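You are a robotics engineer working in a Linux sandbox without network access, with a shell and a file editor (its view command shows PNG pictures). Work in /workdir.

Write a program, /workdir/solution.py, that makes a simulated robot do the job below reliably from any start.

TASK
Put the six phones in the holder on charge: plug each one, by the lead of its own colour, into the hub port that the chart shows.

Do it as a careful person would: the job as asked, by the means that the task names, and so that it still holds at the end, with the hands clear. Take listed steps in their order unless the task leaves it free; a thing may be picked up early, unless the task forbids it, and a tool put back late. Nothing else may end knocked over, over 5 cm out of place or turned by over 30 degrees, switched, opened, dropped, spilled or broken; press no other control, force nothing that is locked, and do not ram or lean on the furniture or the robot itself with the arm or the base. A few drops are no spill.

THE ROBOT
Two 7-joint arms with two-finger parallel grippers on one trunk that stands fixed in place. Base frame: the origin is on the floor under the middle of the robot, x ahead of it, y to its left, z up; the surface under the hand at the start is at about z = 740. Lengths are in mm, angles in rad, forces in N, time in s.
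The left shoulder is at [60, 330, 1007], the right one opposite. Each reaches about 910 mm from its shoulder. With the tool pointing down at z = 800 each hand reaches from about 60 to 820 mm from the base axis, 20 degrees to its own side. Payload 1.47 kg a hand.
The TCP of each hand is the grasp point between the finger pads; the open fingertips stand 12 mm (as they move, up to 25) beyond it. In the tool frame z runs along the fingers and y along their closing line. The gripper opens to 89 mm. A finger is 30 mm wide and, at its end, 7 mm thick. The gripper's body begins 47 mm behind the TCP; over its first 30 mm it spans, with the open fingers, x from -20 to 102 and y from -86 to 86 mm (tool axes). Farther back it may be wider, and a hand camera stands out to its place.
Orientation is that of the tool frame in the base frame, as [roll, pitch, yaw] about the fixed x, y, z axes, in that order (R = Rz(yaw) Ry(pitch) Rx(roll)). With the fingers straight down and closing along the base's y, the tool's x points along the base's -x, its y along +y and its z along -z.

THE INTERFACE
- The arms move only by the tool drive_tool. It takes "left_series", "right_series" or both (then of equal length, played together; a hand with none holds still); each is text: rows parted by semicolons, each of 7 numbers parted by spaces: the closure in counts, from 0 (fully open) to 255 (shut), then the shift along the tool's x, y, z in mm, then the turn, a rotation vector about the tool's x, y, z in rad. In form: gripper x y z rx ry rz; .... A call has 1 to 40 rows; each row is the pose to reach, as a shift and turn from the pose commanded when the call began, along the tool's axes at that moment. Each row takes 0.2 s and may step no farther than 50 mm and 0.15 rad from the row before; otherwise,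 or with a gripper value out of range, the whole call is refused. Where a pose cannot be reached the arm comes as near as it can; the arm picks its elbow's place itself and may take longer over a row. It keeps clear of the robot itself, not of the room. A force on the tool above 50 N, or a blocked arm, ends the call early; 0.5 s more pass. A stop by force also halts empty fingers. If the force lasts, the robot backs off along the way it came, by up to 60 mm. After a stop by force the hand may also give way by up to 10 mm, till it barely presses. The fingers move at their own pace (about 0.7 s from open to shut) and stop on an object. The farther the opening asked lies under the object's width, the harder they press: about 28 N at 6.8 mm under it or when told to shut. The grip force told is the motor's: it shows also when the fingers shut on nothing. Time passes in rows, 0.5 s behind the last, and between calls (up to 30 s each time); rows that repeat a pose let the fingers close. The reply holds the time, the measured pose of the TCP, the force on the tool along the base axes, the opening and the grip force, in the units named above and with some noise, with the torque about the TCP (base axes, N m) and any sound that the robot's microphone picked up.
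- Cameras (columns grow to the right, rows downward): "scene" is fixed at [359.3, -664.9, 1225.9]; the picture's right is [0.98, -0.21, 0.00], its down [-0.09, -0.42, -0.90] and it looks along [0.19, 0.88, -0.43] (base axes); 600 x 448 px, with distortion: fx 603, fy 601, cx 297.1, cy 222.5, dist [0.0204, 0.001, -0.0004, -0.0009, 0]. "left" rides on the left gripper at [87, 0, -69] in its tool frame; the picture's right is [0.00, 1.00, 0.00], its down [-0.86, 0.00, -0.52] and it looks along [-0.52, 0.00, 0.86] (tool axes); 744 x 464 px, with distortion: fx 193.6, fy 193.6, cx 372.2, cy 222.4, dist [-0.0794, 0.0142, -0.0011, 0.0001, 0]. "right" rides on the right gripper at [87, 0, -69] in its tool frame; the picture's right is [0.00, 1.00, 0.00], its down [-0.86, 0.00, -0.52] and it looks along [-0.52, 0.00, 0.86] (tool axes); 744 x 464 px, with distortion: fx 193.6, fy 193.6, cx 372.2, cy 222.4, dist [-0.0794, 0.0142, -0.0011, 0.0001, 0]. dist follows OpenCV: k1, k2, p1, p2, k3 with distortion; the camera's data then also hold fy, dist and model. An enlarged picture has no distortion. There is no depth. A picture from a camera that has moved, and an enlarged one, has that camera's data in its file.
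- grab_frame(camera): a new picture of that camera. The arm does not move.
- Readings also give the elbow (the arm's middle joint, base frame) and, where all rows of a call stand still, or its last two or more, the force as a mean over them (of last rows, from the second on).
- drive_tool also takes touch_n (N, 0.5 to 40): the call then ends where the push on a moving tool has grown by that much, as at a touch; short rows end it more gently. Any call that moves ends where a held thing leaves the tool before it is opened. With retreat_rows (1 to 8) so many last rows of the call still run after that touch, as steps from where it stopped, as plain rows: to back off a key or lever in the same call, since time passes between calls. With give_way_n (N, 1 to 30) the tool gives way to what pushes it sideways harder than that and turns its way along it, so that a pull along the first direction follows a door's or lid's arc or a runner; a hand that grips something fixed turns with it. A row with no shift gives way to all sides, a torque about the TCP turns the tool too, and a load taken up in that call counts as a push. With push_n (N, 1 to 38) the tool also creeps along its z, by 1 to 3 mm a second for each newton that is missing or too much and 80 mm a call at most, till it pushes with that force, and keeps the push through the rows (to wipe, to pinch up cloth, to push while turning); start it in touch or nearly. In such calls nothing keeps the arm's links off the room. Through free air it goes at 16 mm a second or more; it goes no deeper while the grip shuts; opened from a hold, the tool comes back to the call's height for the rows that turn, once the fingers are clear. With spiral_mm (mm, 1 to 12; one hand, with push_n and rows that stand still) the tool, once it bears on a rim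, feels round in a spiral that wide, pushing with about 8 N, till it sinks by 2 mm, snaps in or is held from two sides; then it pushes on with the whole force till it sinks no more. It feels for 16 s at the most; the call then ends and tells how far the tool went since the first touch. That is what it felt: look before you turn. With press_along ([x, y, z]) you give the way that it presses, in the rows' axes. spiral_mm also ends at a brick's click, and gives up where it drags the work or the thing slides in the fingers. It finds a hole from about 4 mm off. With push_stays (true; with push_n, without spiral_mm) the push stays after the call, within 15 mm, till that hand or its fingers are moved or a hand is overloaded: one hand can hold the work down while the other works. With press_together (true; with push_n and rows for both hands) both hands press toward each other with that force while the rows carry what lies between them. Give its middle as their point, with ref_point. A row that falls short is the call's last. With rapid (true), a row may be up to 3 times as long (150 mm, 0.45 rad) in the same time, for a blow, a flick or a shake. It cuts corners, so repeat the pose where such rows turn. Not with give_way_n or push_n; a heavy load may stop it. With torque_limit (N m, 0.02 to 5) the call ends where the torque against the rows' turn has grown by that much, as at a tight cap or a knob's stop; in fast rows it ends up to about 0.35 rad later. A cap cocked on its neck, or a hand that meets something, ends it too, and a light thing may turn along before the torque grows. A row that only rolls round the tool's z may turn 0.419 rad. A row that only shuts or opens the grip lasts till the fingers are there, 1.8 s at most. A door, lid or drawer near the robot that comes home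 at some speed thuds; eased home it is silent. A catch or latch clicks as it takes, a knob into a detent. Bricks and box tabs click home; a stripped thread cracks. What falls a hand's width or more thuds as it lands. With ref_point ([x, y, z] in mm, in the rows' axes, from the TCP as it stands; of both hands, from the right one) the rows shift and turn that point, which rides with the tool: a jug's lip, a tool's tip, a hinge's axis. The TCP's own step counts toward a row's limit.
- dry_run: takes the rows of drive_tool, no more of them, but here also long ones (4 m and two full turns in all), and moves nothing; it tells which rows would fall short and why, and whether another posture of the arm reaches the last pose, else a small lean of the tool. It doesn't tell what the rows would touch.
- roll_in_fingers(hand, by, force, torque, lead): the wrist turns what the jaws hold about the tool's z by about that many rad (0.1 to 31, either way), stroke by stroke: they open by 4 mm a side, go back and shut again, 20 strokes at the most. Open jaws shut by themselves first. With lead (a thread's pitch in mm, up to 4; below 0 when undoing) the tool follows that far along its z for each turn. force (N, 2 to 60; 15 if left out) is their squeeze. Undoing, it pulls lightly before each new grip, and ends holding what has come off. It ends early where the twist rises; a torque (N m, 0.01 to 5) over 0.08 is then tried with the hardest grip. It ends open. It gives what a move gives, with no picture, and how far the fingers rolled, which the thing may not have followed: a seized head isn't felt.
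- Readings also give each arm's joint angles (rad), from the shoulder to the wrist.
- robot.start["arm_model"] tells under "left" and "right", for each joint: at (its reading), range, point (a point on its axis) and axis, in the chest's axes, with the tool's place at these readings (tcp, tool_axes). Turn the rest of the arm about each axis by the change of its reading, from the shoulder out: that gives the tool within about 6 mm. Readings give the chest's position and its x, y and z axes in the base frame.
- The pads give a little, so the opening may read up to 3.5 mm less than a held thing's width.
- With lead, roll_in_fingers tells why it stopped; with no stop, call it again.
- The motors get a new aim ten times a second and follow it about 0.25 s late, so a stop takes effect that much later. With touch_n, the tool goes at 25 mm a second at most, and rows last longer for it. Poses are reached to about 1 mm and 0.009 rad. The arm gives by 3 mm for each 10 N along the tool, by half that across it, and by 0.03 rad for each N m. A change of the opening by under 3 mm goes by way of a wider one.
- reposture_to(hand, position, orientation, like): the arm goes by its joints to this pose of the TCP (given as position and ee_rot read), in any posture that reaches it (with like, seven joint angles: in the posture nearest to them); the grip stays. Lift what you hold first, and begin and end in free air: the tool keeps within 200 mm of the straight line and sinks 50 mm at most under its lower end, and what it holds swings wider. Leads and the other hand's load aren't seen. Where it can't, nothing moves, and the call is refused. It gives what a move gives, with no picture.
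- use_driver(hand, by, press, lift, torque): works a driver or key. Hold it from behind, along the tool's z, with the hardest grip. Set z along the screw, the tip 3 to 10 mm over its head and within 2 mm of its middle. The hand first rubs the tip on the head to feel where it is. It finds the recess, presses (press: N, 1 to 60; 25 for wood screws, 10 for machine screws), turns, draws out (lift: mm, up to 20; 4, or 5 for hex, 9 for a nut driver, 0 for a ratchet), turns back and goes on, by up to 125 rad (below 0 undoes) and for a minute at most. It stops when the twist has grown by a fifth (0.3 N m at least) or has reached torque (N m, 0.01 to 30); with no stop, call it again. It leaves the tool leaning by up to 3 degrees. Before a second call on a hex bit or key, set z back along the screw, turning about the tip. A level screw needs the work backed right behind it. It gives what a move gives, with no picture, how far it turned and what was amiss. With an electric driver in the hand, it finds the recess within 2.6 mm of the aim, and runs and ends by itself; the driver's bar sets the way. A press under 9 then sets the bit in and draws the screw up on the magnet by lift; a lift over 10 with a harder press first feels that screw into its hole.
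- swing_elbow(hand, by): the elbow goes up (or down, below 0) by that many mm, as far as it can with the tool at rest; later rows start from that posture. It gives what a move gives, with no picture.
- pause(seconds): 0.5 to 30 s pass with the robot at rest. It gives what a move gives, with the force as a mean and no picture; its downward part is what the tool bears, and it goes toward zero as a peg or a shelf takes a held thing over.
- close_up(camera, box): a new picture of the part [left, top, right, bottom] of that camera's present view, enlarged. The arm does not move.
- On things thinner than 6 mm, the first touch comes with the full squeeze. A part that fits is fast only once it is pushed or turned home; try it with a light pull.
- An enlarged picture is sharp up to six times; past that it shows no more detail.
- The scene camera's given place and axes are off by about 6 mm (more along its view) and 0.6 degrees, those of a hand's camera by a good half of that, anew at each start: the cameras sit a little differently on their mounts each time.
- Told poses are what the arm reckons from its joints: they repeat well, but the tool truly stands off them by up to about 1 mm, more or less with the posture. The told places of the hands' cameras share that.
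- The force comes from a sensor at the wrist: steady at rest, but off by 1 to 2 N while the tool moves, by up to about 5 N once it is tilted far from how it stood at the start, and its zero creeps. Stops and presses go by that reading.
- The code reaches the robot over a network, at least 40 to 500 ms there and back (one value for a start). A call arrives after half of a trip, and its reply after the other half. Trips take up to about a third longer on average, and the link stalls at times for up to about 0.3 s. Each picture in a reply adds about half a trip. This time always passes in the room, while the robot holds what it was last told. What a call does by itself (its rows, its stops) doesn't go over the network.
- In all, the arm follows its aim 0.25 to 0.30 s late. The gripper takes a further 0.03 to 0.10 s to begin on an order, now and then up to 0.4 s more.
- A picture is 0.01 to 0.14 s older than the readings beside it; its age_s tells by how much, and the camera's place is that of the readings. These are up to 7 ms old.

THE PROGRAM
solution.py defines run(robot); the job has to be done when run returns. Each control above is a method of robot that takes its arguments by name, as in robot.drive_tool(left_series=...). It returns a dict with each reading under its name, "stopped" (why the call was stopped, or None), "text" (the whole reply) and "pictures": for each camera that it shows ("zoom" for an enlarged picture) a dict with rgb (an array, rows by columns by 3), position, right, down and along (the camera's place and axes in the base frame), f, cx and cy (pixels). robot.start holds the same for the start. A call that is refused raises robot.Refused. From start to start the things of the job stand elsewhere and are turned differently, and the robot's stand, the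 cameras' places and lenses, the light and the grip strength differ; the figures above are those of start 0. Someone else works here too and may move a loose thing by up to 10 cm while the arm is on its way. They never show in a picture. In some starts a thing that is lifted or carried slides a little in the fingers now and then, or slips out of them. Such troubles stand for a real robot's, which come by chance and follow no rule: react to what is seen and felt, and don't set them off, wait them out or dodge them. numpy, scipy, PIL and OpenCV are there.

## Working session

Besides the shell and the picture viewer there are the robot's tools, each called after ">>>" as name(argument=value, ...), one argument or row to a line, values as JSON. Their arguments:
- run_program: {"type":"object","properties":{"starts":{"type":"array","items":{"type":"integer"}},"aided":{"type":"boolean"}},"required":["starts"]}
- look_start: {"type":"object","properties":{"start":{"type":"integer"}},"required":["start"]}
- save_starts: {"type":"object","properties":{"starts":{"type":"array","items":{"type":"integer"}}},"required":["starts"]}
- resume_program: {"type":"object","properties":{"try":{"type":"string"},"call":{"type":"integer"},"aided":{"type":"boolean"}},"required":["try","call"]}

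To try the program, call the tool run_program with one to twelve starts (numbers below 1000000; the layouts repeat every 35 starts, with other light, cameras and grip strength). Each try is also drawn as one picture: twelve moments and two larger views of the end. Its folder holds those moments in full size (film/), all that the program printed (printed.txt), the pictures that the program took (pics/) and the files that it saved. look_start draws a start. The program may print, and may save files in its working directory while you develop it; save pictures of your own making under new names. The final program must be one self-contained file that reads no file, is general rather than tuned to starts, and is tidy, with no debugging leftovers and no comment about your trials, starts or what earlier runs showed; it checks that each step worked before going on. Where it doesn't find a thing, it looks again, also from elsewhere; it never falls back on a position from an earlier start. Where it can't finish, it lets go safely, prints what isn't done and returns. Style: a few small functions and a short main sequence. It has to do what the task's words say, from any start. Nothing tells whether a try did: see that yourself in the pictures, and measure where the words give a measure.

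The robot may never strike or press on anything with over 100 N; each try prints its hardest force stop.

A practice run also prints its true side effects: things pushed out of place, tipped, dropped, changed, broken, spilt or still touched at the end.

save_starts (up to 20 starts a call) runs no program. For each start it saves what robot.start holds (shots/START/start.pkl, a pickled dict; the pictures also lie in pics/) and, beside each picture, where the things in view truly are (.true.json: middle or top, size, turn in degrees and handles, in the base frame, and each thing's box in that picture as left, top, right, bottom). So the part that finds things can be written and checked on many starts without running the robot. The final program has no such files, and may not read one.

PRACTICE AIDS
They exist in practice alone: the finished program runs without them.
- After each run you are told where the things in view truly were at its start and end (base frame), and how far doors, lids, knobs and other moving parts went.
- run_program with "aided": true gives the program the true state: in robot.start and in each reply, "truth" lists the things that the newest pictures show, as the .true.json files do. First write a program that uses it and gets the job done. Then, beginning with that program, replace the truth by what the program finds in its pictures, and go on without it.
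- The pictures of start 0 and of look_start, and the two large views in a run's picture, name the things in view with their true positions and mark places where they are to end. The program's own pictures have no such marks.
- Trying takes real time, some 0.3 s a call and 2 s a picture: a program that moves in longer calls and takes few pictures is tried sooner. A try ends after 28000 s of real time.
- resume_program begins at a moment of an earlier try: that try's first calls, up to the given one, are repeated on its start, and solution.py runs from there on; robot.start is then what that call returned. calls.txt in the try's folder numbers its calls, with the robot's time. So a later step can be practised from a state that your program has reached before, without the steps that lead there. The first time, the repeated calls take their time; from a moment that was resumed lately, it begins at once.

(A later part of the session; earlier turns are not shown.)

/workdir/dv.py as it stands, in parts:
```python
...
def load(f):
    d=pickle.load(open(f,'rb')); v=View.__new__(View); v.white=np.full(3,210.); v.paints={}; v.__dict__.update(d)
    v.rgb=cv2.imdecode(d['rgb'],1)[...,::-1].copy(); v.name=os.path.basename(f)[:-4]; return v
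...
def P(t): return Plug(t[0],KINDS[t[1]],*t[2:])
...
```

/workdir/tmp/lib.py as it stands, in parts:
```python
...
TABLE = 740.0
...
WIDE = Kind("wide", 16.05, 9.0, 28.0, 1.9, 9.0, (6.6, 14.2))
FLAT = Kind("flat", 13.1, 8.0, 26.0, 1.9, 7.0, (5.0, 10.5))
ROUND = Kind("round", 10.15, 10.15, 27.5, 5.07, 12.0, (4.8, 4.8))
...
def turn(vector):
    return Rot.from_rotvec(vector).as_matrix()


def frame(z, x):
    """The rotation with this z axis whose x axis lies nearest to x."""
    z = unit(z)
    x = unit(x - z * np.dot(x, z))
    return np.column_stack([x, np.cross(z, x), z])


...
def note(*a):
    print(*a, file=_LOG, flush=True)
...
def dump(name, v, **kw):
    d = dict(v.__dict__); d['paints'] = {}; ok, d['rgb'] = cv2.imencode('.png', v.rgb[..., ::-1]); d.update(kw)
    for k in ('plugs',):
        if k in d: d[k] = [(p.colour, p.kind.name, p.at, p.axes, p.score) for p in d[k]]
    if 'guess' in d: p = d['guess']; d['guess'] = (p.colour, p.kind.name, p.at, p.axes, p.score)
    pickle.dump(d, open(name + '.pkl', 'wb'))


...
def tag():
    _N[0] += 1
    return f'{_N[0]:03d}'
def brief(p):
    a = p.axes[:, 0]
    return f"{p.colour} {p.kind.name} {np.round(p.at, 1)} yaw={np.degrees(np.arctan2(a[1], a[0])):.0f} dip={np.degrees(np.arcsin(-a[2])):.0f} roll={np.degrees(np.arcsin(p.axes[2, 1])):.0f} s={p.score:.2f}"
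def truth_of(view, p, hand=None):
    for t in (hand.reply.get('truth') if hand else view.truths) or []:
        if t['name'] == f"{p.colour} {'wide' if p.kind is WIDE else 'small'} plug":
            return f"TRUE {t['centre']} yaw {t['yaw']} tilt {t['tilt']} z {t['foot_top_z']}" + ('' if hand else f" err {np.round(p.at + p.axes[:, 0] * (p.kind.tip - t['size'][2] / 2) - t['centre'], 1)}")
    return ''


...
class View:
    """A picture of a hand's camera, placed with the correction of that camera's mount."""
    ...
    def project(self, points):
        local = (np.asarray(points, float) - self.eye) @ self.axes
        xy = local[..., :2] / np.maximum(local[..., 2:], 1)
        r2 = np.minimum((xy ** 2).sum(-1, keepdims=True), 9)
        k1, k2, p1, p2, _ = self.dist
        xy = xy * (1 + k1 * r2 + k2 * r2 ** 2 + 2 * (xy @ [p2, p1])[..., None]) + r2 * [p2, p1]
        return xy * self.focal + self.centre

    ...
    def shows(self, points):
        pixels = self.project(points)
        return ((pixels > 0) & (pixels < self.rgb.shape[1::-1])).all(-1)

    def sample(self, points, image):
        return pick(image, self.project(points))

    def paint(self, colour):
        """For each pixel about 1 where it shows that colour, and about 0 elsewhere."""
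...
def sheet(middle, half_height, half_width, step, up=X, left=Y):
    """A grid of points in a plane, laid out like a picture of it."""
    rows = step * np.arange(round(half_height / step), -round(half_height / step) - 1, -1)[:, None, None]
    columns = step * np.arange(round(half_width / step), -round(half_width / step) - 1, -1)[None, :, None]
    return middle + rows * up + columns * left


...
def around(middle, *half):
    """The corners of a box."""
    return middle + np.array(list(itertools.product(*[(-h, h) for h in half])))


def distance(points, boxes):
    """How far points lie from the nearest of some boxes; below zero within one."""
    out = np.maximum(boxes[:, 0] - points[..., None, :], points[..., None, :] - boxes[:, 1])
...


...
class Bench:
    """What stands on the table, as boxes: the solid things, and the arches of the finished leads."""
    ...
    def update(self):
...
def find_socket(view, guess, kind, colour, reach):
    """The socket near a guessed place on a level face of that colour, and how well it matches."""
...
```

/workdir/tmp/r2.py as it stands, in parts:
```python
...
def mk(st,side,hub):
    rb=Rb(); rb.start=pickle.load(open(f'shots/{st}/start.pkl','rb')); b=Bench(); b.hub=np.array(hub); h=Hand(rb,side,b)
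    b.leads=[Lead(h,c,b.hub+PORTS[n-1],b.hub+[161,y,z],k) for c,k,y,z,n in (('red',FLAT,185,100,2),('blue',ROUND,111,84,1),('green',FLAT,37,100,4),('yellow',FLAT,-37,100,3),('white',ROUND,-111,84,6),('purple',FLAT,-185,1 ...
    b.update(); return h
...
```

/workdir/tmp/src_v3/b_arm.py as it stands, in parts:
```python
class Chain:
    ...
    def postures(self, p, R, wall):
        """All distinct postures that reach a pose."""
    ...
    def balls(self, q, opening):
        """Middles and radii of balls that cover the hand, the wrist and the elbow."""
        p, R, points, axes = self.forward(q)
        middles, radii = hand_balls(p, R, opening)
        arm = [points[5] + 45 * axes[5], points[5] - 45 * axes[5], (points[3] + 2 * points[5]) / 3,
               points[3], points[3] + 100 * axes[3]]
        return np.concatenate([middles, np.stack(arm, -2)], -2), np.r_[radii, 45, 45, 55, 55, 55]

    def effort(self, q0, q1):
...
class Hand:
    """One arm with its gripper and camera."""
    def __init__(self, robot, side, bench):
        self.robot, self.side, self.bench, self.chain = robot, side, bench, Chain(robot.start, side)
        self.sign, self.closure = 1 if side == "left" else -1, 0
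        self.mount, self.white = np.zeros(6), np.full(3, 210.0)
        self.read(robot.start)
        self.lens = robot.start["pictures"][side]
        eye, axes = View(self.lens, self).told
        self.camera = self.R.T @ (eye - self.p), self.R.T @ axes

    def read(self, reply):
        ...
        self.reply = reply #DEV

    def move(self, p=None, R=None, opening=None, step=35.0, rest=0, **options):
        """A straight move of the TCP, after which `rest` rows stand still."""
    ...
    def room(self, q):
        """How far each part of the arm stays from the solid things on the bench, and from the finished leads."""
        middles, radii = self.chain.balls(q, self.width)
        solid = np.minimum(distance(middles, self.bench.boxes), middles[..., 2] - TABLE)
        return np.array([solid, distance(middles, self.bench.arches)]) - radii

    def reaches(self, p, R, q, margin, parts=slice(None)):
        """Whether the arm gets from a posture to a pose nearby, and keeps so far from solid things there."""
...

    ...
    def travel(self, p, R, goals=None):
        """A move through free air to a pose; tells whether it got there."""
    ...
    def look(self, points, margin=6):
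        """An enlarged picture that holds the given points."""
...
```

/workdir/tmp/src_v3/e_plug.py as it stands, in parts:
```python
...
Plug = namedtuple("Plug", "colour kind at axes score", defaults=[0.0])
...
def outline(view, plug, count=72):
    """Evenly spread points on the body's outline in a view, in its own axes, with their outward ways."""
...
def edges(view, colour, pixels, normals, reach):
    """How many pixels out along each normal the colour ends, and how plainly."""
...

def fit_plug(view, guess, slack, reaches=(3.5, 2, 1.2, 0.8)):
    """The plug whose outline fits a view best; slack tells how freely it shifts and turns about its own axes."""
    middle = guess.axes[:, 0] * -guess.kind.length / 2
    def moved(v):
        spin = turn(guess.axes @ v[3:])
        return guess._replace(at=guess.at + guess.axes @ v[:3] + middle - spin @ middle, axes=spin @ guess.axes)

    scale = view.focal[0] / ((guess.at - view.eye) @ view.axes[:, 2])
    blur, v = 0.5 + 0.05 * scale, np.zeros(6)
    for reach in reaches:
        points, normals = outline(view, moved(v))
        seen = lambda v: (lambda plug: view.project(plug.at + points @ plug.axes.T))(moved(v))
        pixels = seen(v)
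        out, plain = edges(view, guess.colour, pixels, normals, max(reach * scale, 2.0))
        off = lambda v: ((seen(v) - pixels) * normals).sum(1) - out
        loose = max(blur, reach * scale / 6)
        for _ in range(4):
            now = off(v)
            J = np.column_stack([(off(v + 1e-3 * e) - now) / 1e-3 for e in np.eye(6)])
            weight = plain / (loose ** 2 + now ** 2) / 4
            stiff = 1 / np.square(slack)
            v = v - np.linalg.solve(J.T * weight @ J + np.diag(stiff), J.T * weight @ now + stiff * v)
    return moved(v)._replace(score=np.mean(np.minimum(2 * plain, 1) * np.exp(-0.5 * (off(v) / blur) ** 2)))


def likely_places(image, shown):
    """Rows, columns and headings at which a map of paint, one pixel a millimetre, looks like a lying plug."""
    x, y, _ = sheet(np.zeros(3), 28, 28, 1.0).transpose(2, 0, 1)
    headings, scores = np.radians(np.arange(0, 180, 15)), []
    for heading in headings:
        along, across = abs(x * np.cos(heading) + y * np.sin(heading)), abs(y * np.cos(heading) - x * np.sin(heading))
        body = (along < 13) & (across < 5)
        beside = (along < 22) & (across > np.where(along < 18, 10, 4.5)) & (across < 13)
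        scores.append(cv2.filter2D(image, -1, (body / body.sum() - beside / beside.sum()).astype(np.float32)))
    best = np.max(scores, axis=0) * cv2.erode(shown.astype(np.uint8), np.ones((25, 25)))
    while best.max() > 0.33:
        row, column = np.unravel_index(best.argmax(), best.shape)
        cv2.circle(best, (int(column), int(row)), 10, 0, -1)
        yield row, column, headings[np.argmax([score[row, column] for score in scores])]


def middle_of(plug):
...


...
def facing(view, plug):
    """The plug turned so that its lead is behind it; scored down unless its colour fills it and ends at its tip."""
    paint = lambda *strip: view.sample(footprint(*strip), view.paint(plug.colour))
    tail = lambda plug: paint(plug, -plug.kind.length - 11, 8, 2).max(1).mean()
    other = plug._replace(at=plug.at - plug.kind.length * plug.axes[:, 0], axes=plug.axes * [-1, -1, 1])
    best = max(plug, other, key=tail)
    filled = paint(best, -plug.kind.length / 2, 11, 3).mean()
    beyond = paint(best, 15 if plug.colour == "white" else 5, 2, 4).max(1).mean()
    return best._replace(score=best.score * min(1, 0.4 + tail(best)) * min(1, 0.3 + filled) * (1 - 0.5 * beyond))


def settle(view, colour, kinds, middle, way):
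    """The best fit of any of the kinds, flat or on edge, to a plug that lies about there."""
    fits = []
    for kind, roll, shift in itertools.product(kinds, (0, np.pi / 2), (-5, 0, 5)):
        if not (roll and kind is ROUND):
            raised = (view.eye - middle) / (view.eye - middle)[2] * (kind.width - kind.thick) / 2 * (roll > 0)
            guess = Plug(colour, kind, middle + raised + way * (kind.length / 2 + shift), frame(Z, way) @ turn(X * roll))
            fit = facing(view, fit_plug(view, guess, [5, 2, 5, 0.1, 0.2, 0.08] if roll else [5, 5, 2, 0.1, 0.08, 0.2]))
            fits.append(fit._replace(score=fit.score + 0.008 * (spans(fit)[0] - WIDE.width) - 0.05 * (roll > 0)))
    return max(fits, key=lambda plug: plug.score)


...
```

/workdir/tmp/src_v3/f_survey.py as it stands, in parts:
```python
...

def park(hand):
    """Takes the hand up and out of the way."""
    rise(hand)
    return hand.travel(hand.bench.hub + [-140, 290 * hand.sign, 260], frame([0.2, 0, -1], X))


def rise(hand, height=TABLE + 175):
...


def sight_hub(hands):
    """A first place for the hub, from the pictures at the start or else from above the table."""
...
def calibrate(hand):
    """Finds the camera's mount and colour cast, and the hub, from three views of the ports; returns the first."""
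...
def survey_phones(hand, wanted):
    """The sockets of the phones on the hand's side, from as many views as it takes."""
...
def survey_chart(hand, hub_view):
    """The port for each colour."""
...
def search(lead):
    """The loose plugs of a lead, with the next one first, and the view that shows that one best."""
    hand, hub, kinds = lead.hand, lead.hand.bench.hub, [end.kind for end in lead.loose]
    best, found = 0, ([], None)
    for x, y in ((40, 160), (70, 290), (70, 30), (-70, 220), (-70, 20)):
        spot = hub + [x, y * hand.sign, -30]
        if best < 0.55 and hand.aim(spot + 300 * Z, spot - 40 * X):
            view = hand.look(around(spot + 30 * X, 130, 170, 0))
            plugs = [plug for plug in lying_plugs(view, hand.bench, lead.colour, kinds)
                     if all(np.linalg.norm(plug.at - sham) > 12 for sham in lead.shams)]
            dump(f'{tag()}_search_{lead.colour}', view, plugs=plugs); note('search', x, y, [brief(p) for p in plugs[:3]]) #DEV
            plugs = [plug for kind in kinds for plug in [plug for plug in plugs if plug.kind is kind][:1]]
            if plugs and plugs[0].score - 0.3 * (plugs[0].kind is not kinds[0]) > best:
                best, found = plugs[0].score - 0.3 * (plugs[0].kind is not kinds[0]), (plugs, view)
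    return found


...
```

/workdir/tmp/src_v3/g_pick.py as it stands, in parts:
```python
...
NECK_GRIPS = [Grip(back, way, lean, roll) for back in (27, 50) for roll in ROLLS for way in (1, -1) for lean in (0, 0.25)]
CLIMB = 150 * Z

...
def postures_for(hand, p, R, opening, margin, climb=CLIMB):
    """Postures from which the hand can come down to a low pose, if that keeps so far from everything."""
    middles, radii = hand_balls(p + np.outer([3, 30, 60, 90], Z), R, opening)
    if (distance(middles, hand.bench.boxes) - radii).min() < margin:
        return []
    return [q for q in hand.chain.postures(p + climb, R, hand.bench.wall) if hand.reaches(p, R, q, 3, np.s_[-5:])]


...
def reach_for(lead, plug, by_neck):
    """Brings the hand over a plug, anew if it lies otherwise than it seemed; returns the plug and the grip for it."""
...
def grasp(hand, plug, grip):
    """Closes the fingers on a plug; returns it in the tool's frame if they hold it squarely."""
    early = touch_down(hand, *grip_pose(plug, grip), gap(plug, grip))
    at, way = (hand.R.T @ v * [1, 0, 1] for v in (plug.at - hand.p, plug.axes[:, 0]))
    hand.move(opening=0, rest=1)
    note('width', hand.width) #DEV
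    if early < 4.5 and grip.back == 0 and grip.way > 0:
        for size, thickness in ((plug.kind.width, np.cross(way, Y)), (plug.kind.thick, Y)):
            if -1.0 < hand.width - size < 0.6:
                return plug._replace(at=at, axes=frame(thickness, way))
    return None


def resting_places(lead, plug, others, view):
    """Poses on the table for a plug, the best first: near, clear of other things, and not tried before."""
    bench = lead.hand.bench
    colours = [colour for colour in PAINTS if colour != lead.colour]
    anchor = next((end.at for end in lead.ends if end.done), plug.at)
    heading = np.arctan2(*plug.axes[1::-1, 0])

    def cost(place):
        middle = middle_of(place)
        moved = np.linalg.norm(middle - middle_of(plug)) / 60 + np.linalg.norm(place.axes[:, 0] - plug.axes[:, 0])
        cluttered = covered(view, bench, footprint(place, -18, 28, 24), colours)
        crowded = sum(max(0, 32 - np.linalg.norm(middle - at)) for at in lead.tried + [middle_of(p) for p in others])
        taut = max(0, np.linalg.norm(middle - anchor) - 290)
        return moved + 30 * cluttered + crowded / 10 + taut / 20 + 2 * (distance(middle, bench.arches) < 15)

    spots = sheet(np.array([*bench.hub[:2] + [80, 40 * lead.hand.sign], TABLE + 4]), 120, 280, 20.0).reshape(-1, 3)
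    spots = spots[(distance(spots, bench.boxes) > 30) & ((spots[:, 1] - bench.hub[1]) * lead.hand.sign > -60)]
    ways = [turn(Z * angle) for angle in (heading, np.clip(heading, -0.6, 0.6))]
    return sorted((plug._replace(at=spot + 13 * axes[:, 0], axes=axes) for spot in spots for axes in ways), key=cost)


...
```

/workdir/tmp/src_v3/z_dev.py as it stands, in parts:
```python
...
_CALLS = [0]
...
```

```bash
cd /workdir && python3 - <<'E'
import re
def sub(f,a,b,n=1):
    s=open(f).read(); assert a in s,(f,a); open(f,'w').write(s.replace(a,b,n))
# arm: other arm as an obstacle, held thing
sub('src/b_arm.py','''        arm = [points[5] + 45 * axes[5], points[5] - 45 * axes[5], (points[3] + 2 * points[5]) / 3,
               points[3], points[3] + 100 * axes[3]]
        return np.concatenate([middles, np.stack(arm, -2)], -2), np.r_[radii, 45, 45, 55, 55, 55]
''','''        arm = [points[5] + 45 * axes[5], points[5] - 45 * axes[5], (points[3] + 2 * points[5]) / 3,
               (2 * points[3] + points[5]) / 3, points[3], points[3] + 100 * axes[3]]
        return np.concatenate([middles, np.stack(arm, -2)], -2), np.r_[radii, 45, 45, 55, 55, 55, 55]
''')
sub('src/b_arm.py','''        self.sign, self.closure = 1 if side == "left" else -1, 0
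''','''        self.sign, self.closure, self.other, self.held = 1 if side == "left" else -1, 0, None, None
''')
sub('src/b_arm.py','''        """How far each part of the arm stays from the solid things on the bench, and from the finished leads."""
        middles, radii = self.chain.balls(q, self.width)
        solid = np.minimum(distance(middles, self.bench.boxes), middles[..., 2] - TABLE)
''','''        """How far each part of the arm stays from solid things and the other arm, and from the finished leads."""
        middles, radii = self.chain.balls(q, self.width)
        others, sizes = (part[-12:] for part in self.other.chain.balls(self.other.q, self.other.width))
        apart = (np.linalg.norm(middles[..., None, :] - others, axis=-1) - sizes - 25).min(-1)
        solid = np.min([distance(middles, self.bench.boxes), middles[..., 2] - TABLE, apart], axis=0)
''')
sub('src/g_pick.py','np.s_[-5:]','np.s_[-6:]')
# plug fit over several views
s=open('src/e_plug.py').read()
a=s.index('def fit_plug'); b=s.index('def likely_places')
s=s[:a]+'''def outline_misses(view, plug, reach):
    """How far a shifted plug's outline lies from the edges near this one's, in units of blur, and their plainness."""
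    scale = view.focal[0] / ((plug.at - view.eye) @ view.axes[:, 2])
    points, normals = outline(view, plug)
    pixels, blur = view.project(plug.at + points @ plug.axes.T), 0.5 + 0.05 * scale
    out, plain = edges(view, plug.colour, pixels, normals, max(reach * scale, 2.0))
    misses = lambda plug: (((view.project(plug.at + points @ plug.axes.T) - pixels) * normals).sum(1) - out) / blur
    return misses, plain, np.full(len(plain), max(1, reach * scale / 6 / blur))


def fit_plug(views, guess, slack):
    """The plug whose outline fits some views best; slack tells how freely it shifts and turns about its own axes."""
    middle, stiff, v = guess.axes[:, 0] * -guess.kind.length / 2, 1 / np.square(slack), np.zeros(6)

    def moved(v):
        spin = turn(guess.axes @ v[3:])
        return guess._replace(at=guess.at + guess.axes @ v[:3] + middle - spin @ middle, axes=spin @ guess.axes)

    for reach in (3.5, 2, 1.2, 0.8):
        misses, plain, loose = zip(*(outline_misses(view, moved(v), reach) for view in views))
        off, plain, loose = lambda v: np.ravel([miss(moved(v)) for miss in misses]), np.ravel(plain), np.ravel(loose)
        for _ in range(4):
            now = off(v)
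            J = np.column_stack([(off(v + 1e-3 * e) - now) / 1e-3 for e in np.eye(6)])
            weight = plain / (loose ** 2 + now ** 2) / 4
            v = v - np.linalg.solve(J.T * weight @ J + np.diag(stiff), J.T * weight @ now + stiff * v)
    return moved(v)._replace(score=np.mean(np.minimum(2 * plain, 1) * np.exp(-0.5 * off(v) ** 2)))


'''+s[b:]
s=s.replace('15 if plug.colour == "white" else 5','15').replace('fit_plug(view, guess, [5, 2','fit_plug([view], guess, [5, 2')
s+='''def hanging_plug(view, end, guess, way):
    """The plug of an end that hangs about a guessed place, seen along a level way; or None."""
    grid = sheet(guess, 125, 70, 1.0, Z, np.cross(Z, way))
    places = likely_places(view.sample(grid, view.paint(end.colour)), view.shows(grid))
    fits = []
    for row, column, _ in itertools.islice(places, 3):
        for yaw in np.radians([0] if end.kind is ROUND else [0, 45, -45, 90]):
            plug = Plug(end.colour, end.kind, grid[row, column] - end.kind.length / 2 * Z, frame(-turn(Z * yaw) @ way, -Z))
            fits.append(fit_plug([view], plug, [10, 10, 10, 0.4, 0.1, 0.1]))
    return max((plug for plug in fits if plug.score > 0.4), key=lambda plug: plug.score, default=None)


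'''
open('src/e_plug.py','w').write(s)
E
cat > src/f_lead.py <<'E'
class End:
    """One plug of a lead, with the socket that it belongs in, the colour round that socket and its hand."""

    def __init__(self, hand, colour, kind, at, face):
        self.hand, self.colour, self.kind, self.at, self.face, self.done = hand, colour, kind, at, face, False

    def __str__(self):
        return f"the {self.colour} lead's plug for the {'hub' if self.kind is WIDE else 'phone'}"


class Lead:
    """A lead with its two ends, the hub's first, and the hand on whose side it lies."""

    def __init__(self, hand, colour, port, socket, kind):
        self.hand, self.colour, self.setbacks, self.blocked, self.tried, self.shams = hand, colour, 0, False, [], []
        self.port, self.phone = End(hand.other, colour, WIDE, port, "white"), End(hand, colour, kind, socket, colour)
        self.ends = [self.port, self.phone]

    @property
    def loose(self):
        return [end for end in self.ends if not end.done]

    @property
    def done(self):
        return not self.loose


E
python3 - <<'E'
def sub(f,a,b,n=1):
    s=open(f).read(); assert a in s,(f,a); open(f,'w').write(s.replace(a,b,n))
s=open('/workdir/src/f_survey.py').read(); s=s[s.index('def park'):]
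s=s.replace('kinds = lead.hand, lead.hand.bench.hub, [end.kind for end in lead.loose]','kinds = lead.hand, lead.hand.bench.hub, [end.kind for end in lead.loose[::-1]]')
open('/workdir/src/f_survey.py','w').write(s)
s=open('/workdir/src/g_pick.py').read(); s=s[:s.index('def resting_places')]
open('/workdir/src/g_pick.py','w').write(s)
E
cat > src/h_hang.py <<'E'
def station(hand):
    """Where a hand lets a plug hang for the other one, and the level way from which that one comes."""
    return hand.bench.hub + [-50, 150 * hand.sign, 55], turn(Z * 0.25 * hand.sign)[:, 0]


def hang(hand):
    """Lifts what the hand holds until the lead hangs free, and carries it to the station; tells whether it did."""
    spot, way = station(hand)
    R = frame(way, Z * np.sign(hand.held.axes[0, 0]))
    top = spot + DROP * Z
    return hand.travel(np.array([hand.p[0] - 40, hand.p[1], top[2]]), R) and hand.travel(top, R)


def air_pose(plug, back=0):
    """The TCP's pose for a plug that points down, or so far short of it: the fingers reach past it, short of its front."""
    R = frame([np.sin(LEAN), 0, -np.cos(LEAN)], -X)
    return plug.at + plug.axes @ ([-3, 0, back - 10] - R @ [-15, 0, 24]), plug.axes @ R


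def take(holder, end):
    """The end's hand takes its plug, which hangs from the other hand; tells whether it holds it squarely."""
    hand, (spot, way) = end.hand, station(holder)
    guess = Plug(end.colour, end.kind, spot + 50 * Z, frame(-way, -Z))
    hand.move(opening=50)
    if not hand.travel(*air_pose(guess, 110)):
        return False
    for k in range(4): #DEV
        view = hand.look(around(spot, 30, 30, 70))
        plug = hanging_plug(view, end, spot, way)
        dump(f'{tag()}_hang_{end.colour}', view, plugs=[plug] if plug else [], spot=spot, way=way, holder=(holder.p, holder.R, holder.held.at)); note('hang', hand.robot.pause(seconds=0.5)['t'], plug and (np.round(plug.at - spot, 1), np.round(Rot.from_matrix(guess.axes.T @ plug.axes).as_rotvec(), 2), round(plug.score, 2)), truth_of(view, plug or guess)) #DEV
    if plug is None:
        return False
    hand.move(*air_pose(upright(plug, way), 40), step=20, rest=1)
    near = hand.look(around(middle_of(plug), 20, 20, 28))
    plug = fit_plug([view, near], fit_plug([near], plug, [10, 10, 10, 0.4, 0.1, 0.1]), [10, 10, 10, 0.4, 0.1, 0.1])
    dump(f'{tag()}_near_{end.colour}', near, plugs=[plug]); note('near', np.round(plug.at - spot, 1), np.round(Rot.from_matrix(guess.axes.T @ plug.axes).as_rotvec(), 2), round(plug.score, 2), truth_of(near, plug)) #DEV
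    plug = upright(plug, way)
    hand.move(*air_pose(plug), step=15, rest=1)
    held = plug._replace(at=hand.R.T @ (plug.at - hand.p) * [1, 0, 1], axes=frame(hand.R.T @ plug.axes[:, 2] * [1, 0, 1], -X))
    hand.move(opening=0, rest=1)
    note('width', hand.width) #DEV
    hand.held = held if -1.0 < hand.width - end.kind.width < 0.6 else None
    return hand.held is not None


def upright(plug, way):
    """A hanging plug, taken as plumb, with the face that looks against a level way as its top."""
    face = -way if plug.kind is ROUND else plug.axes[:, 2] * [1, 1, 0] * -np.sign(plug.axes[:, 2] @ way)
    return plug._replace(at=middle_of(plug) - plug.kind.length / 2 * Z, axes=frame(face, -Z))


E
cat > src/i_seat.py <<'E'
def in_hand(hand):
    """Looks how the plug sits in the fingers now; tells whether it is still held squarely."""
    held = hand.held
    if abs(hand.width - held.kind.width) > 1.3:
        return False
    guess = held._replace(at=hand.p + hand.R @ held.at, axes=hand.R @ held.axes)
    view = hand.look(around(middle_of(guess), 12, 12, 22))
    slack = [4, 1, 2, 0.02, 0.1, 0.02]
    fits = [fit_plug([view], guess._replace(at=guess.at + shift * guess.axes[:, 0]), slack) for shift in (0, -5, 5)]
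    seen = max(fits, key=lambda plug: plug.score)
    dump(f'{tag()}_held_{held.colour}', view, plugs=[seen], guess=guess); note('held', round(seen.score, 2), 'moved', np.round(guess.axes.T @ (seen.at - guess.at), 1), np.round(Rot.from_matrix(guess.axes.T @ seen.axes).as_rotvec(), 3), truth_of(view, seen), '| prior', truth_of(view, guess)[-20:]) #DEV
    if seen.score > 0.5:
        hand.held = seen._replace(at=hand.R.T @ (seen.at - hand.p), axes=hand.R.T @ seen.axes)
    return True


def over(end, height, back=0):
    """The TCP's pose that holds an end's plug upright, with its tip so high over its socket and so far before it."""
    held = end.hand.held
    R = turn(Z * end.hand.bench.heading) @ frame(-X, -Z) @ held.axes.T
    return end.at + [-back, 0, height] - R @ (held.at + held.kind.tip * held.axes[:, 0]), R


def carry(end):
    """Brings a held plug before its socket; tells whether it got there."""
    hand, (p, R) = end.hand, over(end, 58, 30)
    goals = [q for q in hand.chain.postures(p, R, hand.bench.wall) if hand.reaches(*over(end, -end.kind.tip), q, -4)]
    return hand.travel(p, R, goals)


def depth(end):
    """How far the plug's tip is below the rim of its socket."""
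    return (over(end, 0)[0] - end.hand.p)[2]


def press(hand, force, **options):
    """Pushes the held plug down; tells whether it snapped in."""
    hand.move(push_n=force, press_along=(hand.R.T @ -Z).tolist(), **options)
    note('  press', force, hand.heard, [v for k, v in hand.reply.items() if 'first touch' in k], (hand.stopped or '')[30:90]) #DEV
    return "snap" in hand.heard


def regrip(hand, higher):
    """Takes hold of a standing plug anew, somewhat higher."""
    place = hand.p + higher * Z
    hand.move(opening=hand.width + 5, rest=1)
    for _ in range(2):
        hand.move(place)
    hand.move(opening=0, rest=1)


def holds(hand):
    """Whether the plug withstands a light pull."""
    start = hand.p
    hand.move(start + 9 * Z, step=1.5, touch_n=4)
    note('pull', hand.p - start, hand.force, bool(hand.stopped)) #DEV
    return bool(hand.stopped) and hand.width > 5


def push_home(end):
    """Feels for the socket under the plug and pushes it in, with a new grip if need be; tells whether it sits."""
    hand = end.hand
    snapped = press(hand, 18, rest=2, spiral_mm=4)
    note('SEAT', end, round(depth(end), 1), hand.heard, [v for k, v in hand.reply.items() if 'first touch' in k], (hand.stopped or '')[30:90]) #DEV
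    if snapped or depth(end) < 3.5 or hand.width < 5:
        return snapped
    regrip(hand, 4)
    note('AGAIN', hand.width) #DEV
    if press(hand, 24, rest=10):
        return True
    regrip(hand, 0)
    return holds(hand)


def seat(end):
    """Plugs in a plug that is held before its socket, if that socket shows free; tells whether it sits."""
    hand = end.hand
    for _ in range(3):
        hand.move(*over(end, 58), step=15)
        if not in_hand(hand):
            return False
        hand.move(*over(end, 16), step=20, rest=1)
        view = hand.look(around(end.at + 15 * Z, 10, 14, 20))
        at, score = find_socket(view, end.at, end.kind, end.face, [7, 4])
        dump(f'{tag()}_socket_{end.colour}', view, socket=at); note('socket', np.round(at - end.at, 1), round(score, 2), 'HIDDEN' * (score < 0.75)) #DEV
        if score > 0.75:
            end.at = at
            for height in (4, 2):
                hand.move(*over(end, height))
            sits = push_home(end)
            dump(f'{tag()}_seated_{end.colour}', hand.look(around(end.at + 15 * Z, 10, 14, 20))); note(truth_of(view, hand.held, hand)) #DEV
            if sits:
                return True
    hand.move(*over(end, 58), step=10)
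    return False


def let_go(hand):
    """Opens the fingers and draws them off a seated plug."""
    hand.move(opening=hand.width + 6, rest=1)
    hand.move(hand.p + 16 * Z, step=8)
    hand.move(hand.p + [-60, 0, 20], step=15)
    hand.held = None


def plug_in(end):
    """Plugs in the plug that an end's hand holds, and lets go of it; tells whether it did."""
    end.done = carry(end) and seat(end)
    if end.done:
        let_go(end.hand)
        end.hand.bench.update()
    return end.done


def fetch(lead):
    """Picks a lead up from the table by its small plug; tells whether it is held squarely."""
    hand = lead.hand
    plugs, view = search(lead)
    plug, grip = reach_for(lead, plugs[0], False) if plugs else (None, None)
    if grip is None:
        return False
    hand.held = grasp(hand, plug, grip)
    if hand.held is None:
        hand.move(opening=hand.width + 10, rest=1)
    rise(hand, hand.p[2] + CLIMB[2])
    return hand.held is not None


def connect(lead):
    """One try at plugging in a lead."""
    near, far = lead.phone.hand, lead.port.hand
    note('=====', lead.phone, lead.setbacks, near.reply['t'], 'call', _CALLS[0]) #DEV
    shot = lambda: dump(f'{tag()}_scene', View(near.robot.grab_frame(camera='scene')['pictures']['scene'], near)) #DEV
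    park(far)
    if not (fetch(lead) and hang(near) and take(near, lead.port)):
        shot() #DEV
        return False
    shot() #DEV
    near.move(near.p + (lead.port.at - near.p) * [0.6, 0.6, 0] - 130 * Z)
    if not plug_in(lead.port):
        return False
    shot() #DEV
    park(far)
    ok = plug_in(lead.phone)
    shot() #DEV
    return ok


E
rm src/h_seat.py
cat > src/y_main.py <<'E'
def survey(hands):
    """Finds the hub, the phones and the chart, and lists the leads from the middle outward."""
    bench, phones = hands[0].bench, {}
    bench.hub = sight_hub(hands)
    bench.update()
    for hand in hands:
        park(hand.other)
        hub_view = calibrate(hand)
        phones[hand] = survey_phones(hand, 3)
    ports = survey_chart(hand, hub_view)
    leads = [Lead(hand, colour, ports[colour], *socket) for hand in hands for colour, socket in phones[hand].items()]
    bench.leads = sorted(leads, key=lambda lead: abs(lead.phone.at[1] - bench.hub[1] + 15))
    bench.update()


def run(robot):
    bench = Bench()
    left, right = hands = [Hand(robot, side, bench) for side in ("left", "right")]
    left.other, right.other = right, left
    survey(hands)
    for hand in hands:
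        hand.move(opening=30)
    for lead in bench.leads[:3]:
        if not connect(lead):
            break
    for lead in bench.leads:
        for end in lead.loose:
            note("Not done:", end)
E
sed -i 's/^CLIMB = 150 \* Z/CLIMB = 150 * Z\nDROP, LEAN = 430.0, 0.25/' src/g_pick.py
python3 - <<'E'
def sub(f,a,b,n=1):
    s=open(f).read(); assert a in s,(f,a); open(f,'w').write(s.replace(a,b,n))
sub('/workdir/src/g_pick.py','''    if early < 4.5 and grip.back == 0 and grip.way > 0:
        for size, thickness in ((plug.kind.width, np.cross(way, Y)), (plug.kind.thick, Y)):
            if -1.0 < hand.width - size < 0.6:
                return plug._replace(at=at, axes=frame(thickness, way))
    return None''','''    if early < 4.5 and grip.back == 0 and grip.way > 0 and -1.0 < hand.width - plug.kind.width < 0.6:
        return plug._replace(at=at, axes=frame(np.cross(way, Y), way))
    return None''')
sub('/workdir/src/f_survey.py','''    rise(hand)
    return hand.travel(hand.bench.hub + [-140, 290 * hand.sign, 260], frame([0.2, 0, -1], X))''','''    place = hand.bench.hub + [-140, 290 * hand.sign, 260]
    if np.linalg.norm(hand.p - place) > 20:
        rise(hand)
        hand.travel(place, frame([0.2, 0, -1], X))''')
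sub('/workdir/tmp/r2.py',"h=Hand(rb,side,b)\n","h=Hand(rb,side,b); h.other=Hand(rb,'left' if side=='right' else 'right',b); h.other.other=h; h.other.q=h.other.chain.postures(b.hub+[-140,290*h.other.sign,260],frame([0.2,0,-1],X),450)[0]\n")
E
./mk.sh; export PYTHONPATH=$PYTHONPATH:/workdir:/workdir/tmp; python3 - <<'E'
from r2 import *
h=mk(8,'left',[545,30,775.]); spot,way=station(h)
g=Plug('red',WIDE,spot,frame(-way,-Z)); p,R=air_pose(g); print(g.axes,p-spot,R)
print(R.T@(g.at-p), frame(R.T@g.axes[:,2]*[1,0,1],-X), R.T@g.axes)
v=load('runs/016_start5/002_close_yellow.pkl'); print(brief(P(v.plugs[0]))); print(brief(settle(v,'yellow',[WIDE,FLAT],middle_of(P(v.plugs[0])),P(v.plugs[0]).axes[:,0])))
E
```

```text
[[ 0.    0.25 -0.97]
 [ 0.   -0.97 -0.25]
 [-1.    0.   -0.  ]] [-9.25 -2.36 23.47] [[ 0.24  0.25  0.94]
 [ 0.06 -0.97  0.24]
 [ 0.97  0.   -0.25]]
[-20.38   0.    15.05] [[-0.97  0.   -0.25]
 [ 0.    1.   -0.  ]
 [ 0.25 -0.   -0.97]] [[-0.97 -0.   -0.25]
 [ 0.    1.   -0.  ]
 [ 0.25 -0.   -0.97]]
yellow wide [ 652.4 -110.   745.6] yaw=-12 dip=1 roll=-0 s=0.74
yellow wide [ 652.3 -110.   745.8] yaw=-12 dip=1 roll=-0 s=0.87
```

>>> run_program(
  starts=[0,3,5,9,12,14],
  aided=true,
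)

```text
start 0: the program ran to its end; ended at 106 s after 83 calls; force stops 0; side effects: ch yellow lead a is still touched; ch yellow lead b is still touched; picture: runs/017_start0/film.png
truly, at the start (base frame, mm): red charging lead middle [612.0, 402.0, 743.0]; red wide plug middle [728.0, 427.0, 744.0], turned -86.0 degrees; red small plug middle [730.0, 391.0, 744.0], turned -86.0 degrees; blue charging lead middle [477.0, 390.0, 742.0]; blue wide plug middle [598.0, 386.0, 744.0], turned -101.0 degrees; blue small plug middle [594.0, 350.0, 745.0], turned -101.0 degrees; green charging lead middle [501.0, 265.0, 742.0]; green wide plug middle [615.0, 301.0, 744.0], turned -81.0 degrees; green small plug middle [621.0, 266.0, 744.0], turned -81.0 degrees; yellow charging lead middle [564.0, -6.0, 742.0]; yellow wide plug middle [643.0, 87.0, 744.0], turned -68.0 degrees; yellow small plug middle [656.0, 54.0, 744.0], turned -68.0 degrees; white charging lead middle [507.0, -99.0, 742.0]; white wide plug middle [627.0, -98.0, 744.0], turned -98.0 degrees; white small plug middle [625.0, -134.0, 745.0], turned -98.0 degrees; purple charging lead middle [579.0, -159.0, 742.0]
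truly, at the end (base frame, mm): red charging lead middle [612.0, 402.0, 743.0]; red wide plug middle [728.0, 427.0, 744.0], turned -86.0 degrees; red small plug middle [730.0, 391.0, 744.0], turned -86.0 degrees; blue charging lead middle [477.0, 390.0, 742.0]; blue wide plug middle [598.0, 386.0, 744.0], turned -101.0 degrees; blue small plug middle [594.0, 350.0, 745.0], turned -101.0 degrees; green charging lead middle [501.0, 265.0, 742.0]; green wide plug middle [615.0, 301.0, 744.0], turned -81.0 degrees; green small plug middle [621.0, 266.0, 744.0], turned -81.0 degrees; yellow charging lead middle [511.0, -17.0, 1031.0]; yellow wide plug middle [503.0, -8.0, 839.0], turned 73.0 degrees; yellow small plug middle [528.0, 2.0, 1224.0], turned -104.0 degrees; white charging lead middle [507.0, -99.0, 742.0]; white wide plug middle [627.0, -98.0, 744.0], turned -98.0 degrees; white small plug middle [625.0, -134.0, 745.0], turned -98.0 degrees; purple charging lead middle [579.0, -159.0, 742.0]
solution.py:917: UserWarning: Gimbal lock detected. Setting third angle to zero since it is not possible to uniquely determine all angles.
  return hand.travel(np.array([hand.p[0] - 40, hand.p[1], top[2]]), R) and hand.travel(top, R)

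start 3: the program ran to its end; ended at 116 s after 70 calls; force stops 0; side effects: ch yellow lead b is still touched; picture: runs/017_start3/film.png
truly, at the start (base frame, mm): red charging lead middle [395.0, 296.0, 741.0]; red wide plug middle [503.0, 350.0, 744.0], turned -72.0 degrees; red small plug middle [513.0, 315.0, 744.0], turned -72.0 degrees; blue charging lead middle [515.0, 269.0, 742.0]; blue wide plug middle [637.0, 283.0, 744.0], turned -103.0 degrees; blue small plug middle [632.0, 247.0, 745.0], turned -103.0 degrees; green charging lead middle [438.0, 157.0, 742.0]; green wide plug middle [546.0, 210.0, 744.0], turned -73.0 degrees; green small plug middle [557.0, 175.0, 744.0], turned -73.0 degrees; yellow charging lead middle [560.0, -117.0, 742.0]; yellow wide plug middle [629.0, -26.0, 744.0], turned -92.0 degrees; yellow small plug middle [628.0, -62.0, 744.0], turned -92.0 degrees; white charging lead middle [481.0, -218.0, 742.0]; white wide plug middle [597.0, -189.0, 744.0], turned -85.0 degrees; white small plug middle [604.0, -225.0, 745.0], turned -85.0 degrees; purple charging lead middle [609.0, -246.0, 742.0]
truly, at the end (base frame, mm): red charging lead middle [395.0, 296.0, 741.0]; red wide plug middle [503.0, 350.0, 744.0], turned -72.0 degrees; red small plug middle [513.0, 315.0, 744.0], turned -72.0 degrees; blue charging lead middle [515.0, 269.0, 742.0]; blue wide plug middle [637.0, 283.0, 744.0], turned -103.0 degrees; blue small plug middle [632.0, 247.0, 745.0], turned -103.0 degrees; green charging lead middle [438.0, 157.0, 742.0]; green wide plug middle [546.0, 210.0, 744.0], turned -73.0 degrees; green small plug middle [557.0, 175.0, 744.0], turned -73.0 degrees; yellow charging lead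 middle [504.0, -152.0, 1056.0]; yellow wide plug middle [502.0, -140.0, 853.0], turned 80.0 degrees; yellow small plug middle [519.0, -126.0, 1263.0], turned -104.0 degrees; white charging lead middle [481.0, -218.0, 742.0]; white wide plug middle [597.0, -189.0, 744.0], turned -85.0 degrees; white small plug middle [604.0, -225.0, 745.0], turned -85.0 degrees; purple charging lead middle [609.0, -246.0, 742.0]
solution.py:917: UserWarning: Gimbal lock detected. Setting third angle to zero since it is not possible to uniquely determine all angles.
  return hand.travel(np.array([hand.p[0] - 40, hand.p[1], top[2]]), R) and hand.travel(top, R)

start 5: the program ran to its end; ended at 107 s after 71 calls; force stops 0; side effects: ch yellow lead b is still touched; picture: runs/017_start5/film.png
truly, at the start (base frame, mm): red charging lead middle [602.0, 336.0, 742.0]; red wide plug middle [722.0, 329.0, 744.0], turned -102.0 degrees; red small plug middle [714.0, 294.0, 744.0], turned -102.0 degrees; blue charging lead middle [513.0, 290.0, 742.0]; blue wide plug middle [633.0, 289.0, 744.0], turned -99.0 degrees; blue small plug middle [631.0, 253.0, 745.0], turned -99.0 degrees; green charging lead middle [444.0, 207.0, 742.0]; green wide plug middle [564.0, 217.0, 744.0], turned -94.0 degrees; green small plug middle [561.0, 181.0, 744.0], turned -94.0 degrees; yellow charging lead middle [517.0, -113.0, 742.0]; yellow wide plug middle [638.0, -108.0, 744.0], turned -102.0 degrees; yellow small plug middle [630.0, -143.0, 744.0], turned -102.0 degrees; white charging lead middle [470.0, -251.0, 742.0]; white wide plug middle [575.0, -193.0, 744.0], turned -70.0 degrees; white small plug middle [591.0, -225.0, 745.0], turned -70.0 degrees; purple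 charging lead middle [600.0, -211.0, 744.0]
truly, at the end (base frame, mm): red charging lead middle [602.0, 336.0, 742.0]; red wide plug middle [722.0, 329.0, 744.0], turned -102.0 degrees; red small plug middle [714.0, 294.0, 744.0], turned -102.0 degrees; blue charging lead middle [513.0, 290.0, 742.0]; blue wide plug middle [633.0, 289.0, 744.0], turned -99.0 degrees; blue small plug middle [631.0, 253.0, 745.0], turned -99.0 degrees; green charging lead middle [444.0, 207.0, 742.0]; green wide plug middle [564.0, 217.0, 744.0], turned -94.0 degrees; green small plug middle [561.0, 181.0, 744.0], turned -94.0 degrees; yellow charging lead middle [511.0, -128.0, 1050.0]; yellow wide plug middle [519.0, -109.0, 836.0], turned 74.0 degrees; yellow small plug middle [520.0, -125.0, 1263.0], turned -104.0 degrees; white charging lead middle [470.0, -251.0, 742.0]; white wide plug middle [575.0, -193.0, 744.0], turned -70.0 degrees; white small plug middle [591.0, -225.0, 745.0], turned -70.0 degrees; purple charging lead middle [600.0, -211.0, 744.0]
solution.py:917: UserWarning: Gimbal lock detected. Setting third angle to zero since it is not possible to uniquely determine all angles.
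  return hand.travel(np.array([hand.p[0] - 40, hand.p[1], top[2]]), R) and hand.travel(top, R)

start 9: the program ran to its end; ended at 106 s after 79 calls; force stops 0; side effects: ch yellow lead a is still touched; ch yellow lead b is still touched; picture: runs/017_start9/film.png
truly, at the start (base frame, mm): red charging lead middle [435.0, 443.0, 741.0]; red wide plug middle [550.0, 410.0, 745.0], turned -115.0 degrees; red small plug middle [535.0, 377.0, 744.0], turned -115.0 degrees; blue charging lead middle [433.0, 316.0, 742.0]; blue wide plug middle [553.0, 320.0, 744.0], turned -97.0 degrees; blue small plug middle [552.0, 284.0, 745.0], turned -97.0 degrees; green charging lead middle [424.0, 250.0, 742.0]; green wide plug middle [544.0, 246.0, 744.0], turned -101.0 degrees; green small plug middle [537.0, 211.0, 744.0], turned -101.0 degrees; yellow charging lead middle [330.0, -69.0, 740.0]; yellow wide plug middle [449.0, -58.0, 744.0], turned -93.0 degrees; yellow small plug middle [447.0, -94.0, 744.0], turned -93.0 degrees; white charging lead middle [460.0, -118.0, 742.0]; white wide plug middle [575.0, -76.0, 744.0], turned -94.0 degrees; white small plug middle [576.0, -112.0, 745.0], turned -94.0 degrees; purple charging lead middle [499.0, -211.0, 742.0]
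truly, at the end (base frame, mm): red charging lead middle [435.0, 443.0, 741.0]; red wide plug middle [550.0, 410.0, 745.0], turned -115.0 degrees; red small plug middle [535.0, 377.0, 744.0], turned -115.0 degrees; blue charging lead middle [433.0, 316.0, 742.0]; blue wide plug middle [553.0, 320.0, 744.0], turned -97.0 degrees; blue small plug middle [552.0, 284.0, 745.0], turned -97.0 degrees; green charging lead middle [424.0, 250.0, 742.0]; green wide plug middle [544.0, 246.0, 744.0], turned -101.0 degrees; green small plug middle [537.0, 211.0, 744.0], turned -101.0 degrees; yellow charging lead middle [447.0, -49.0, 995.0]; yellow wide plug middle [407.0, -68.0, 778.0], turned 76.0 degrees; yellow small plug middle [480.0, -37.0, 1213.0], turned -104.0 degrees; white charging lead middle [460.0, -118.0, 742.0]; white wide plug middle [575.0, -76.0, 744.0], turned -93.0 degrees; white small plug middle [576.0, -112.0, 745.0], turned -94.0 degrees; purple charging lead middle [499.0, -211.0, 742.0]
solution.py:917: UserWarning: Gimbal lock detected. Setting third angle to zero since it is not possible to uniquely determine all angles.
  return hand.travel(np.array([hand.p[0] - 40, hand.p[1], top[2]]), R) and hand.travel(top, R)

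start 12: the program ran to its end; ended at 170 s after 98 calls; force stops 0; side effects: ch yellow lead a is still touched; ch yellow lead b is still touched; picture: runs/017_start12/film.png
truly, at the start (base frame, mm): red charging lead middle [429.0, 383.0, 742.0]; red wide plug middle [546.0, 411.0, 744.0], turned -85.0 degrees; red small plug middle [548.0, 375.0, 744.0], turned -85.0 degrees; blue charging lead middle [387.0, 282.0, 742.0]; blue wide plug middle [503.0, 314.0, 744.0], turned -83.0 degrees; blue small plug middle [510.0, 279.0, 745.0], turned -83.0 degrees; green charging lead middle [460.0, 259.0, 745.0]; green wide plug middle [580.0, 255.0, 744.0], turned -105.0 degrees; green small plug middle [570.0, 220.0, 744.0], turned -105.0 degrees; yellow charging lead middle [520.0, 55.0, 773.0]; yellow wide plug middle [604.0, -6.0, 744.0], turned -121.0 degrees; yellow small plug middle [585.0, -37.0, 744.0], turned -121.0 degrees; white charging lead middle [460.0, -115.0, 742.0]; white wide plug middle [578.0, -136.0, 744.0], turned -109.0 degrees; white small plug middle [570.0, -171.0, 745.0], turned -109.0 degrees; purple charging lead middle [337.0, -252.0, 741.0]
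truly, at the end (base frame, mm): red charging lead middle [429.0, 383.0, 742.0]; red wide plug middle [546.0, 411.0, 744.0], turned -85.0 degrees; red small plug middle [548.0, 375.0, 744.0], turned -85.0 degrees; blue charging lead middle [387.0, 282.0, 742.0]; blue wide plug middle [503.0, 314.0, 744.0], turned -83.0 degrees; blue small plug middle [510.0, 279.0, 745.0], turned -83.0 degrees; green charging lead middle [460.0, 259.0, 745.0]; green wide plug middle [580.0, 255.0, 744.0], turned -105.0 degrees; green small plug middle [570.0, 220.0, 744.0], turned -105.0 degrees; yellow charging lead middle [463.0, 22.0, 1029.0]; yellow wide plug middle [494.0, 101.0, 851.0], turned 90.0 degrees; yellow small plug middle [479.0, -44.0, 1222.0], turned -105.0 degrees; white charging lead middle [460.0, -115.0, 742.0]; white wide plug middle [578.0, -136.0, 744.0], turned -109.0 degrees; white small plug middle [570.0, -171.0, 745.0], turned -109.0 degrees; purple charging lead middle [337.0, -252.0, 741.0]
solution.py:917: UserWarning: Gimbal lock detected. Setting third angle to zero since it is not possible to uniquely determine all angles.
  return hand.travel(np.array([hand.p[0] - 40, hand.p[1], top[2]]), R) and hand.travel(top, R)

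start 14: the program ran to its end; ended at 152 s after 110 calls; force stops 0; side effects: none; picture: runs/017_start14/film.png
truly, at the start (base frame, mm): red charging lead middle [419.0, 342.0, 742.0]; red wide plug middle [527.0, 376.0, 744.0], turned -84.0 degrees; red small plug middle [545.0, 341.0, 744.0], turned -84.0 degrees; blue charging lead middle [309.0, 379.0, 743.0]; blue wide plug middle [429.0, 382.0, 744.0], turned -97.0 degrees; blue small plug middle [427.0, 342.0, 745.0], turned -100.0 degrees; green charging lead middle [404.0, 230.0, 743.0]; green wide plug middle [474.0, 182.0, 744.0], turned -78.0 degrees; green small plug middle [481.0, 147.0, 744.0], turned -78.0 degrees; yellow charging lead middle [415.0, -53.0, 743.0]; yellow wide plug middle [477.0, 49.0, 744.0], turned -71.0 degrees; yellow small plug middle [488.0, 15.0, 744.0], turned -71.0 degrees; white charging lead middle [287.0, -187.0, 742.0]; white wide plug middle [396.0, -136.0, 744.0], turned -73.0 degrees; white small plug middle [410.0, -169.0, 745.0], turned -73.0 degrees; purple charging lead middle [439.0, -191.0, 742.0]
truly, at the end (base frame, mm): red charging lead middle [419.0, 342.0, 742.0]; red wide plug middle [527.0, 376.0, 744.0], turned -84.0 degrees; red small plug middle [545.0, 341.0, 744.0], turned -84.0 degrees; blue charging lead middle [309.0, 379.0, 743.0]; blue wide plug middle [429.0, 382.0, 744.0], turned -97.0 degrees; blue small plug middle [427.0, 342.0, 745.0], turned -100.0 degrees; green charging lead middle [404.0, 230.0, 743.0]; green wide plug middle [474.0, 182.0, 744.0], turned -78.0 degrees; green small plug middle [481.0, 147.0, 744.0], turned -78.0 degrees; yellow charging lead middle [427.0, -38.0, 786.0]; yellow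 wide plug middle [393.0, 97.0, 788.0], turned 90.0 degrees; yellow small plug middle [504.0, -204.0, 746.0], turned -178.0 degrees; white charging lead middle [287.0, -187.0, 742.0]; white wide plug middle [396.0, -136.0, 744.0], turned -73.0 degrees; white small plug middle [410.0, -169.0, 745.0], turned -74.0 degrees; purple charging lead middle [439.0, -190.0, 742.0]
solution.py:917: UserWarning: Gimbal lock detected. Setting third angle to zero since it is not possible to uniquely determine all angles.
  return hand.travel(np.array([hand.p[0] - 40, hand.p[1], top[2]]), R) and hand.travel(top, R)
```

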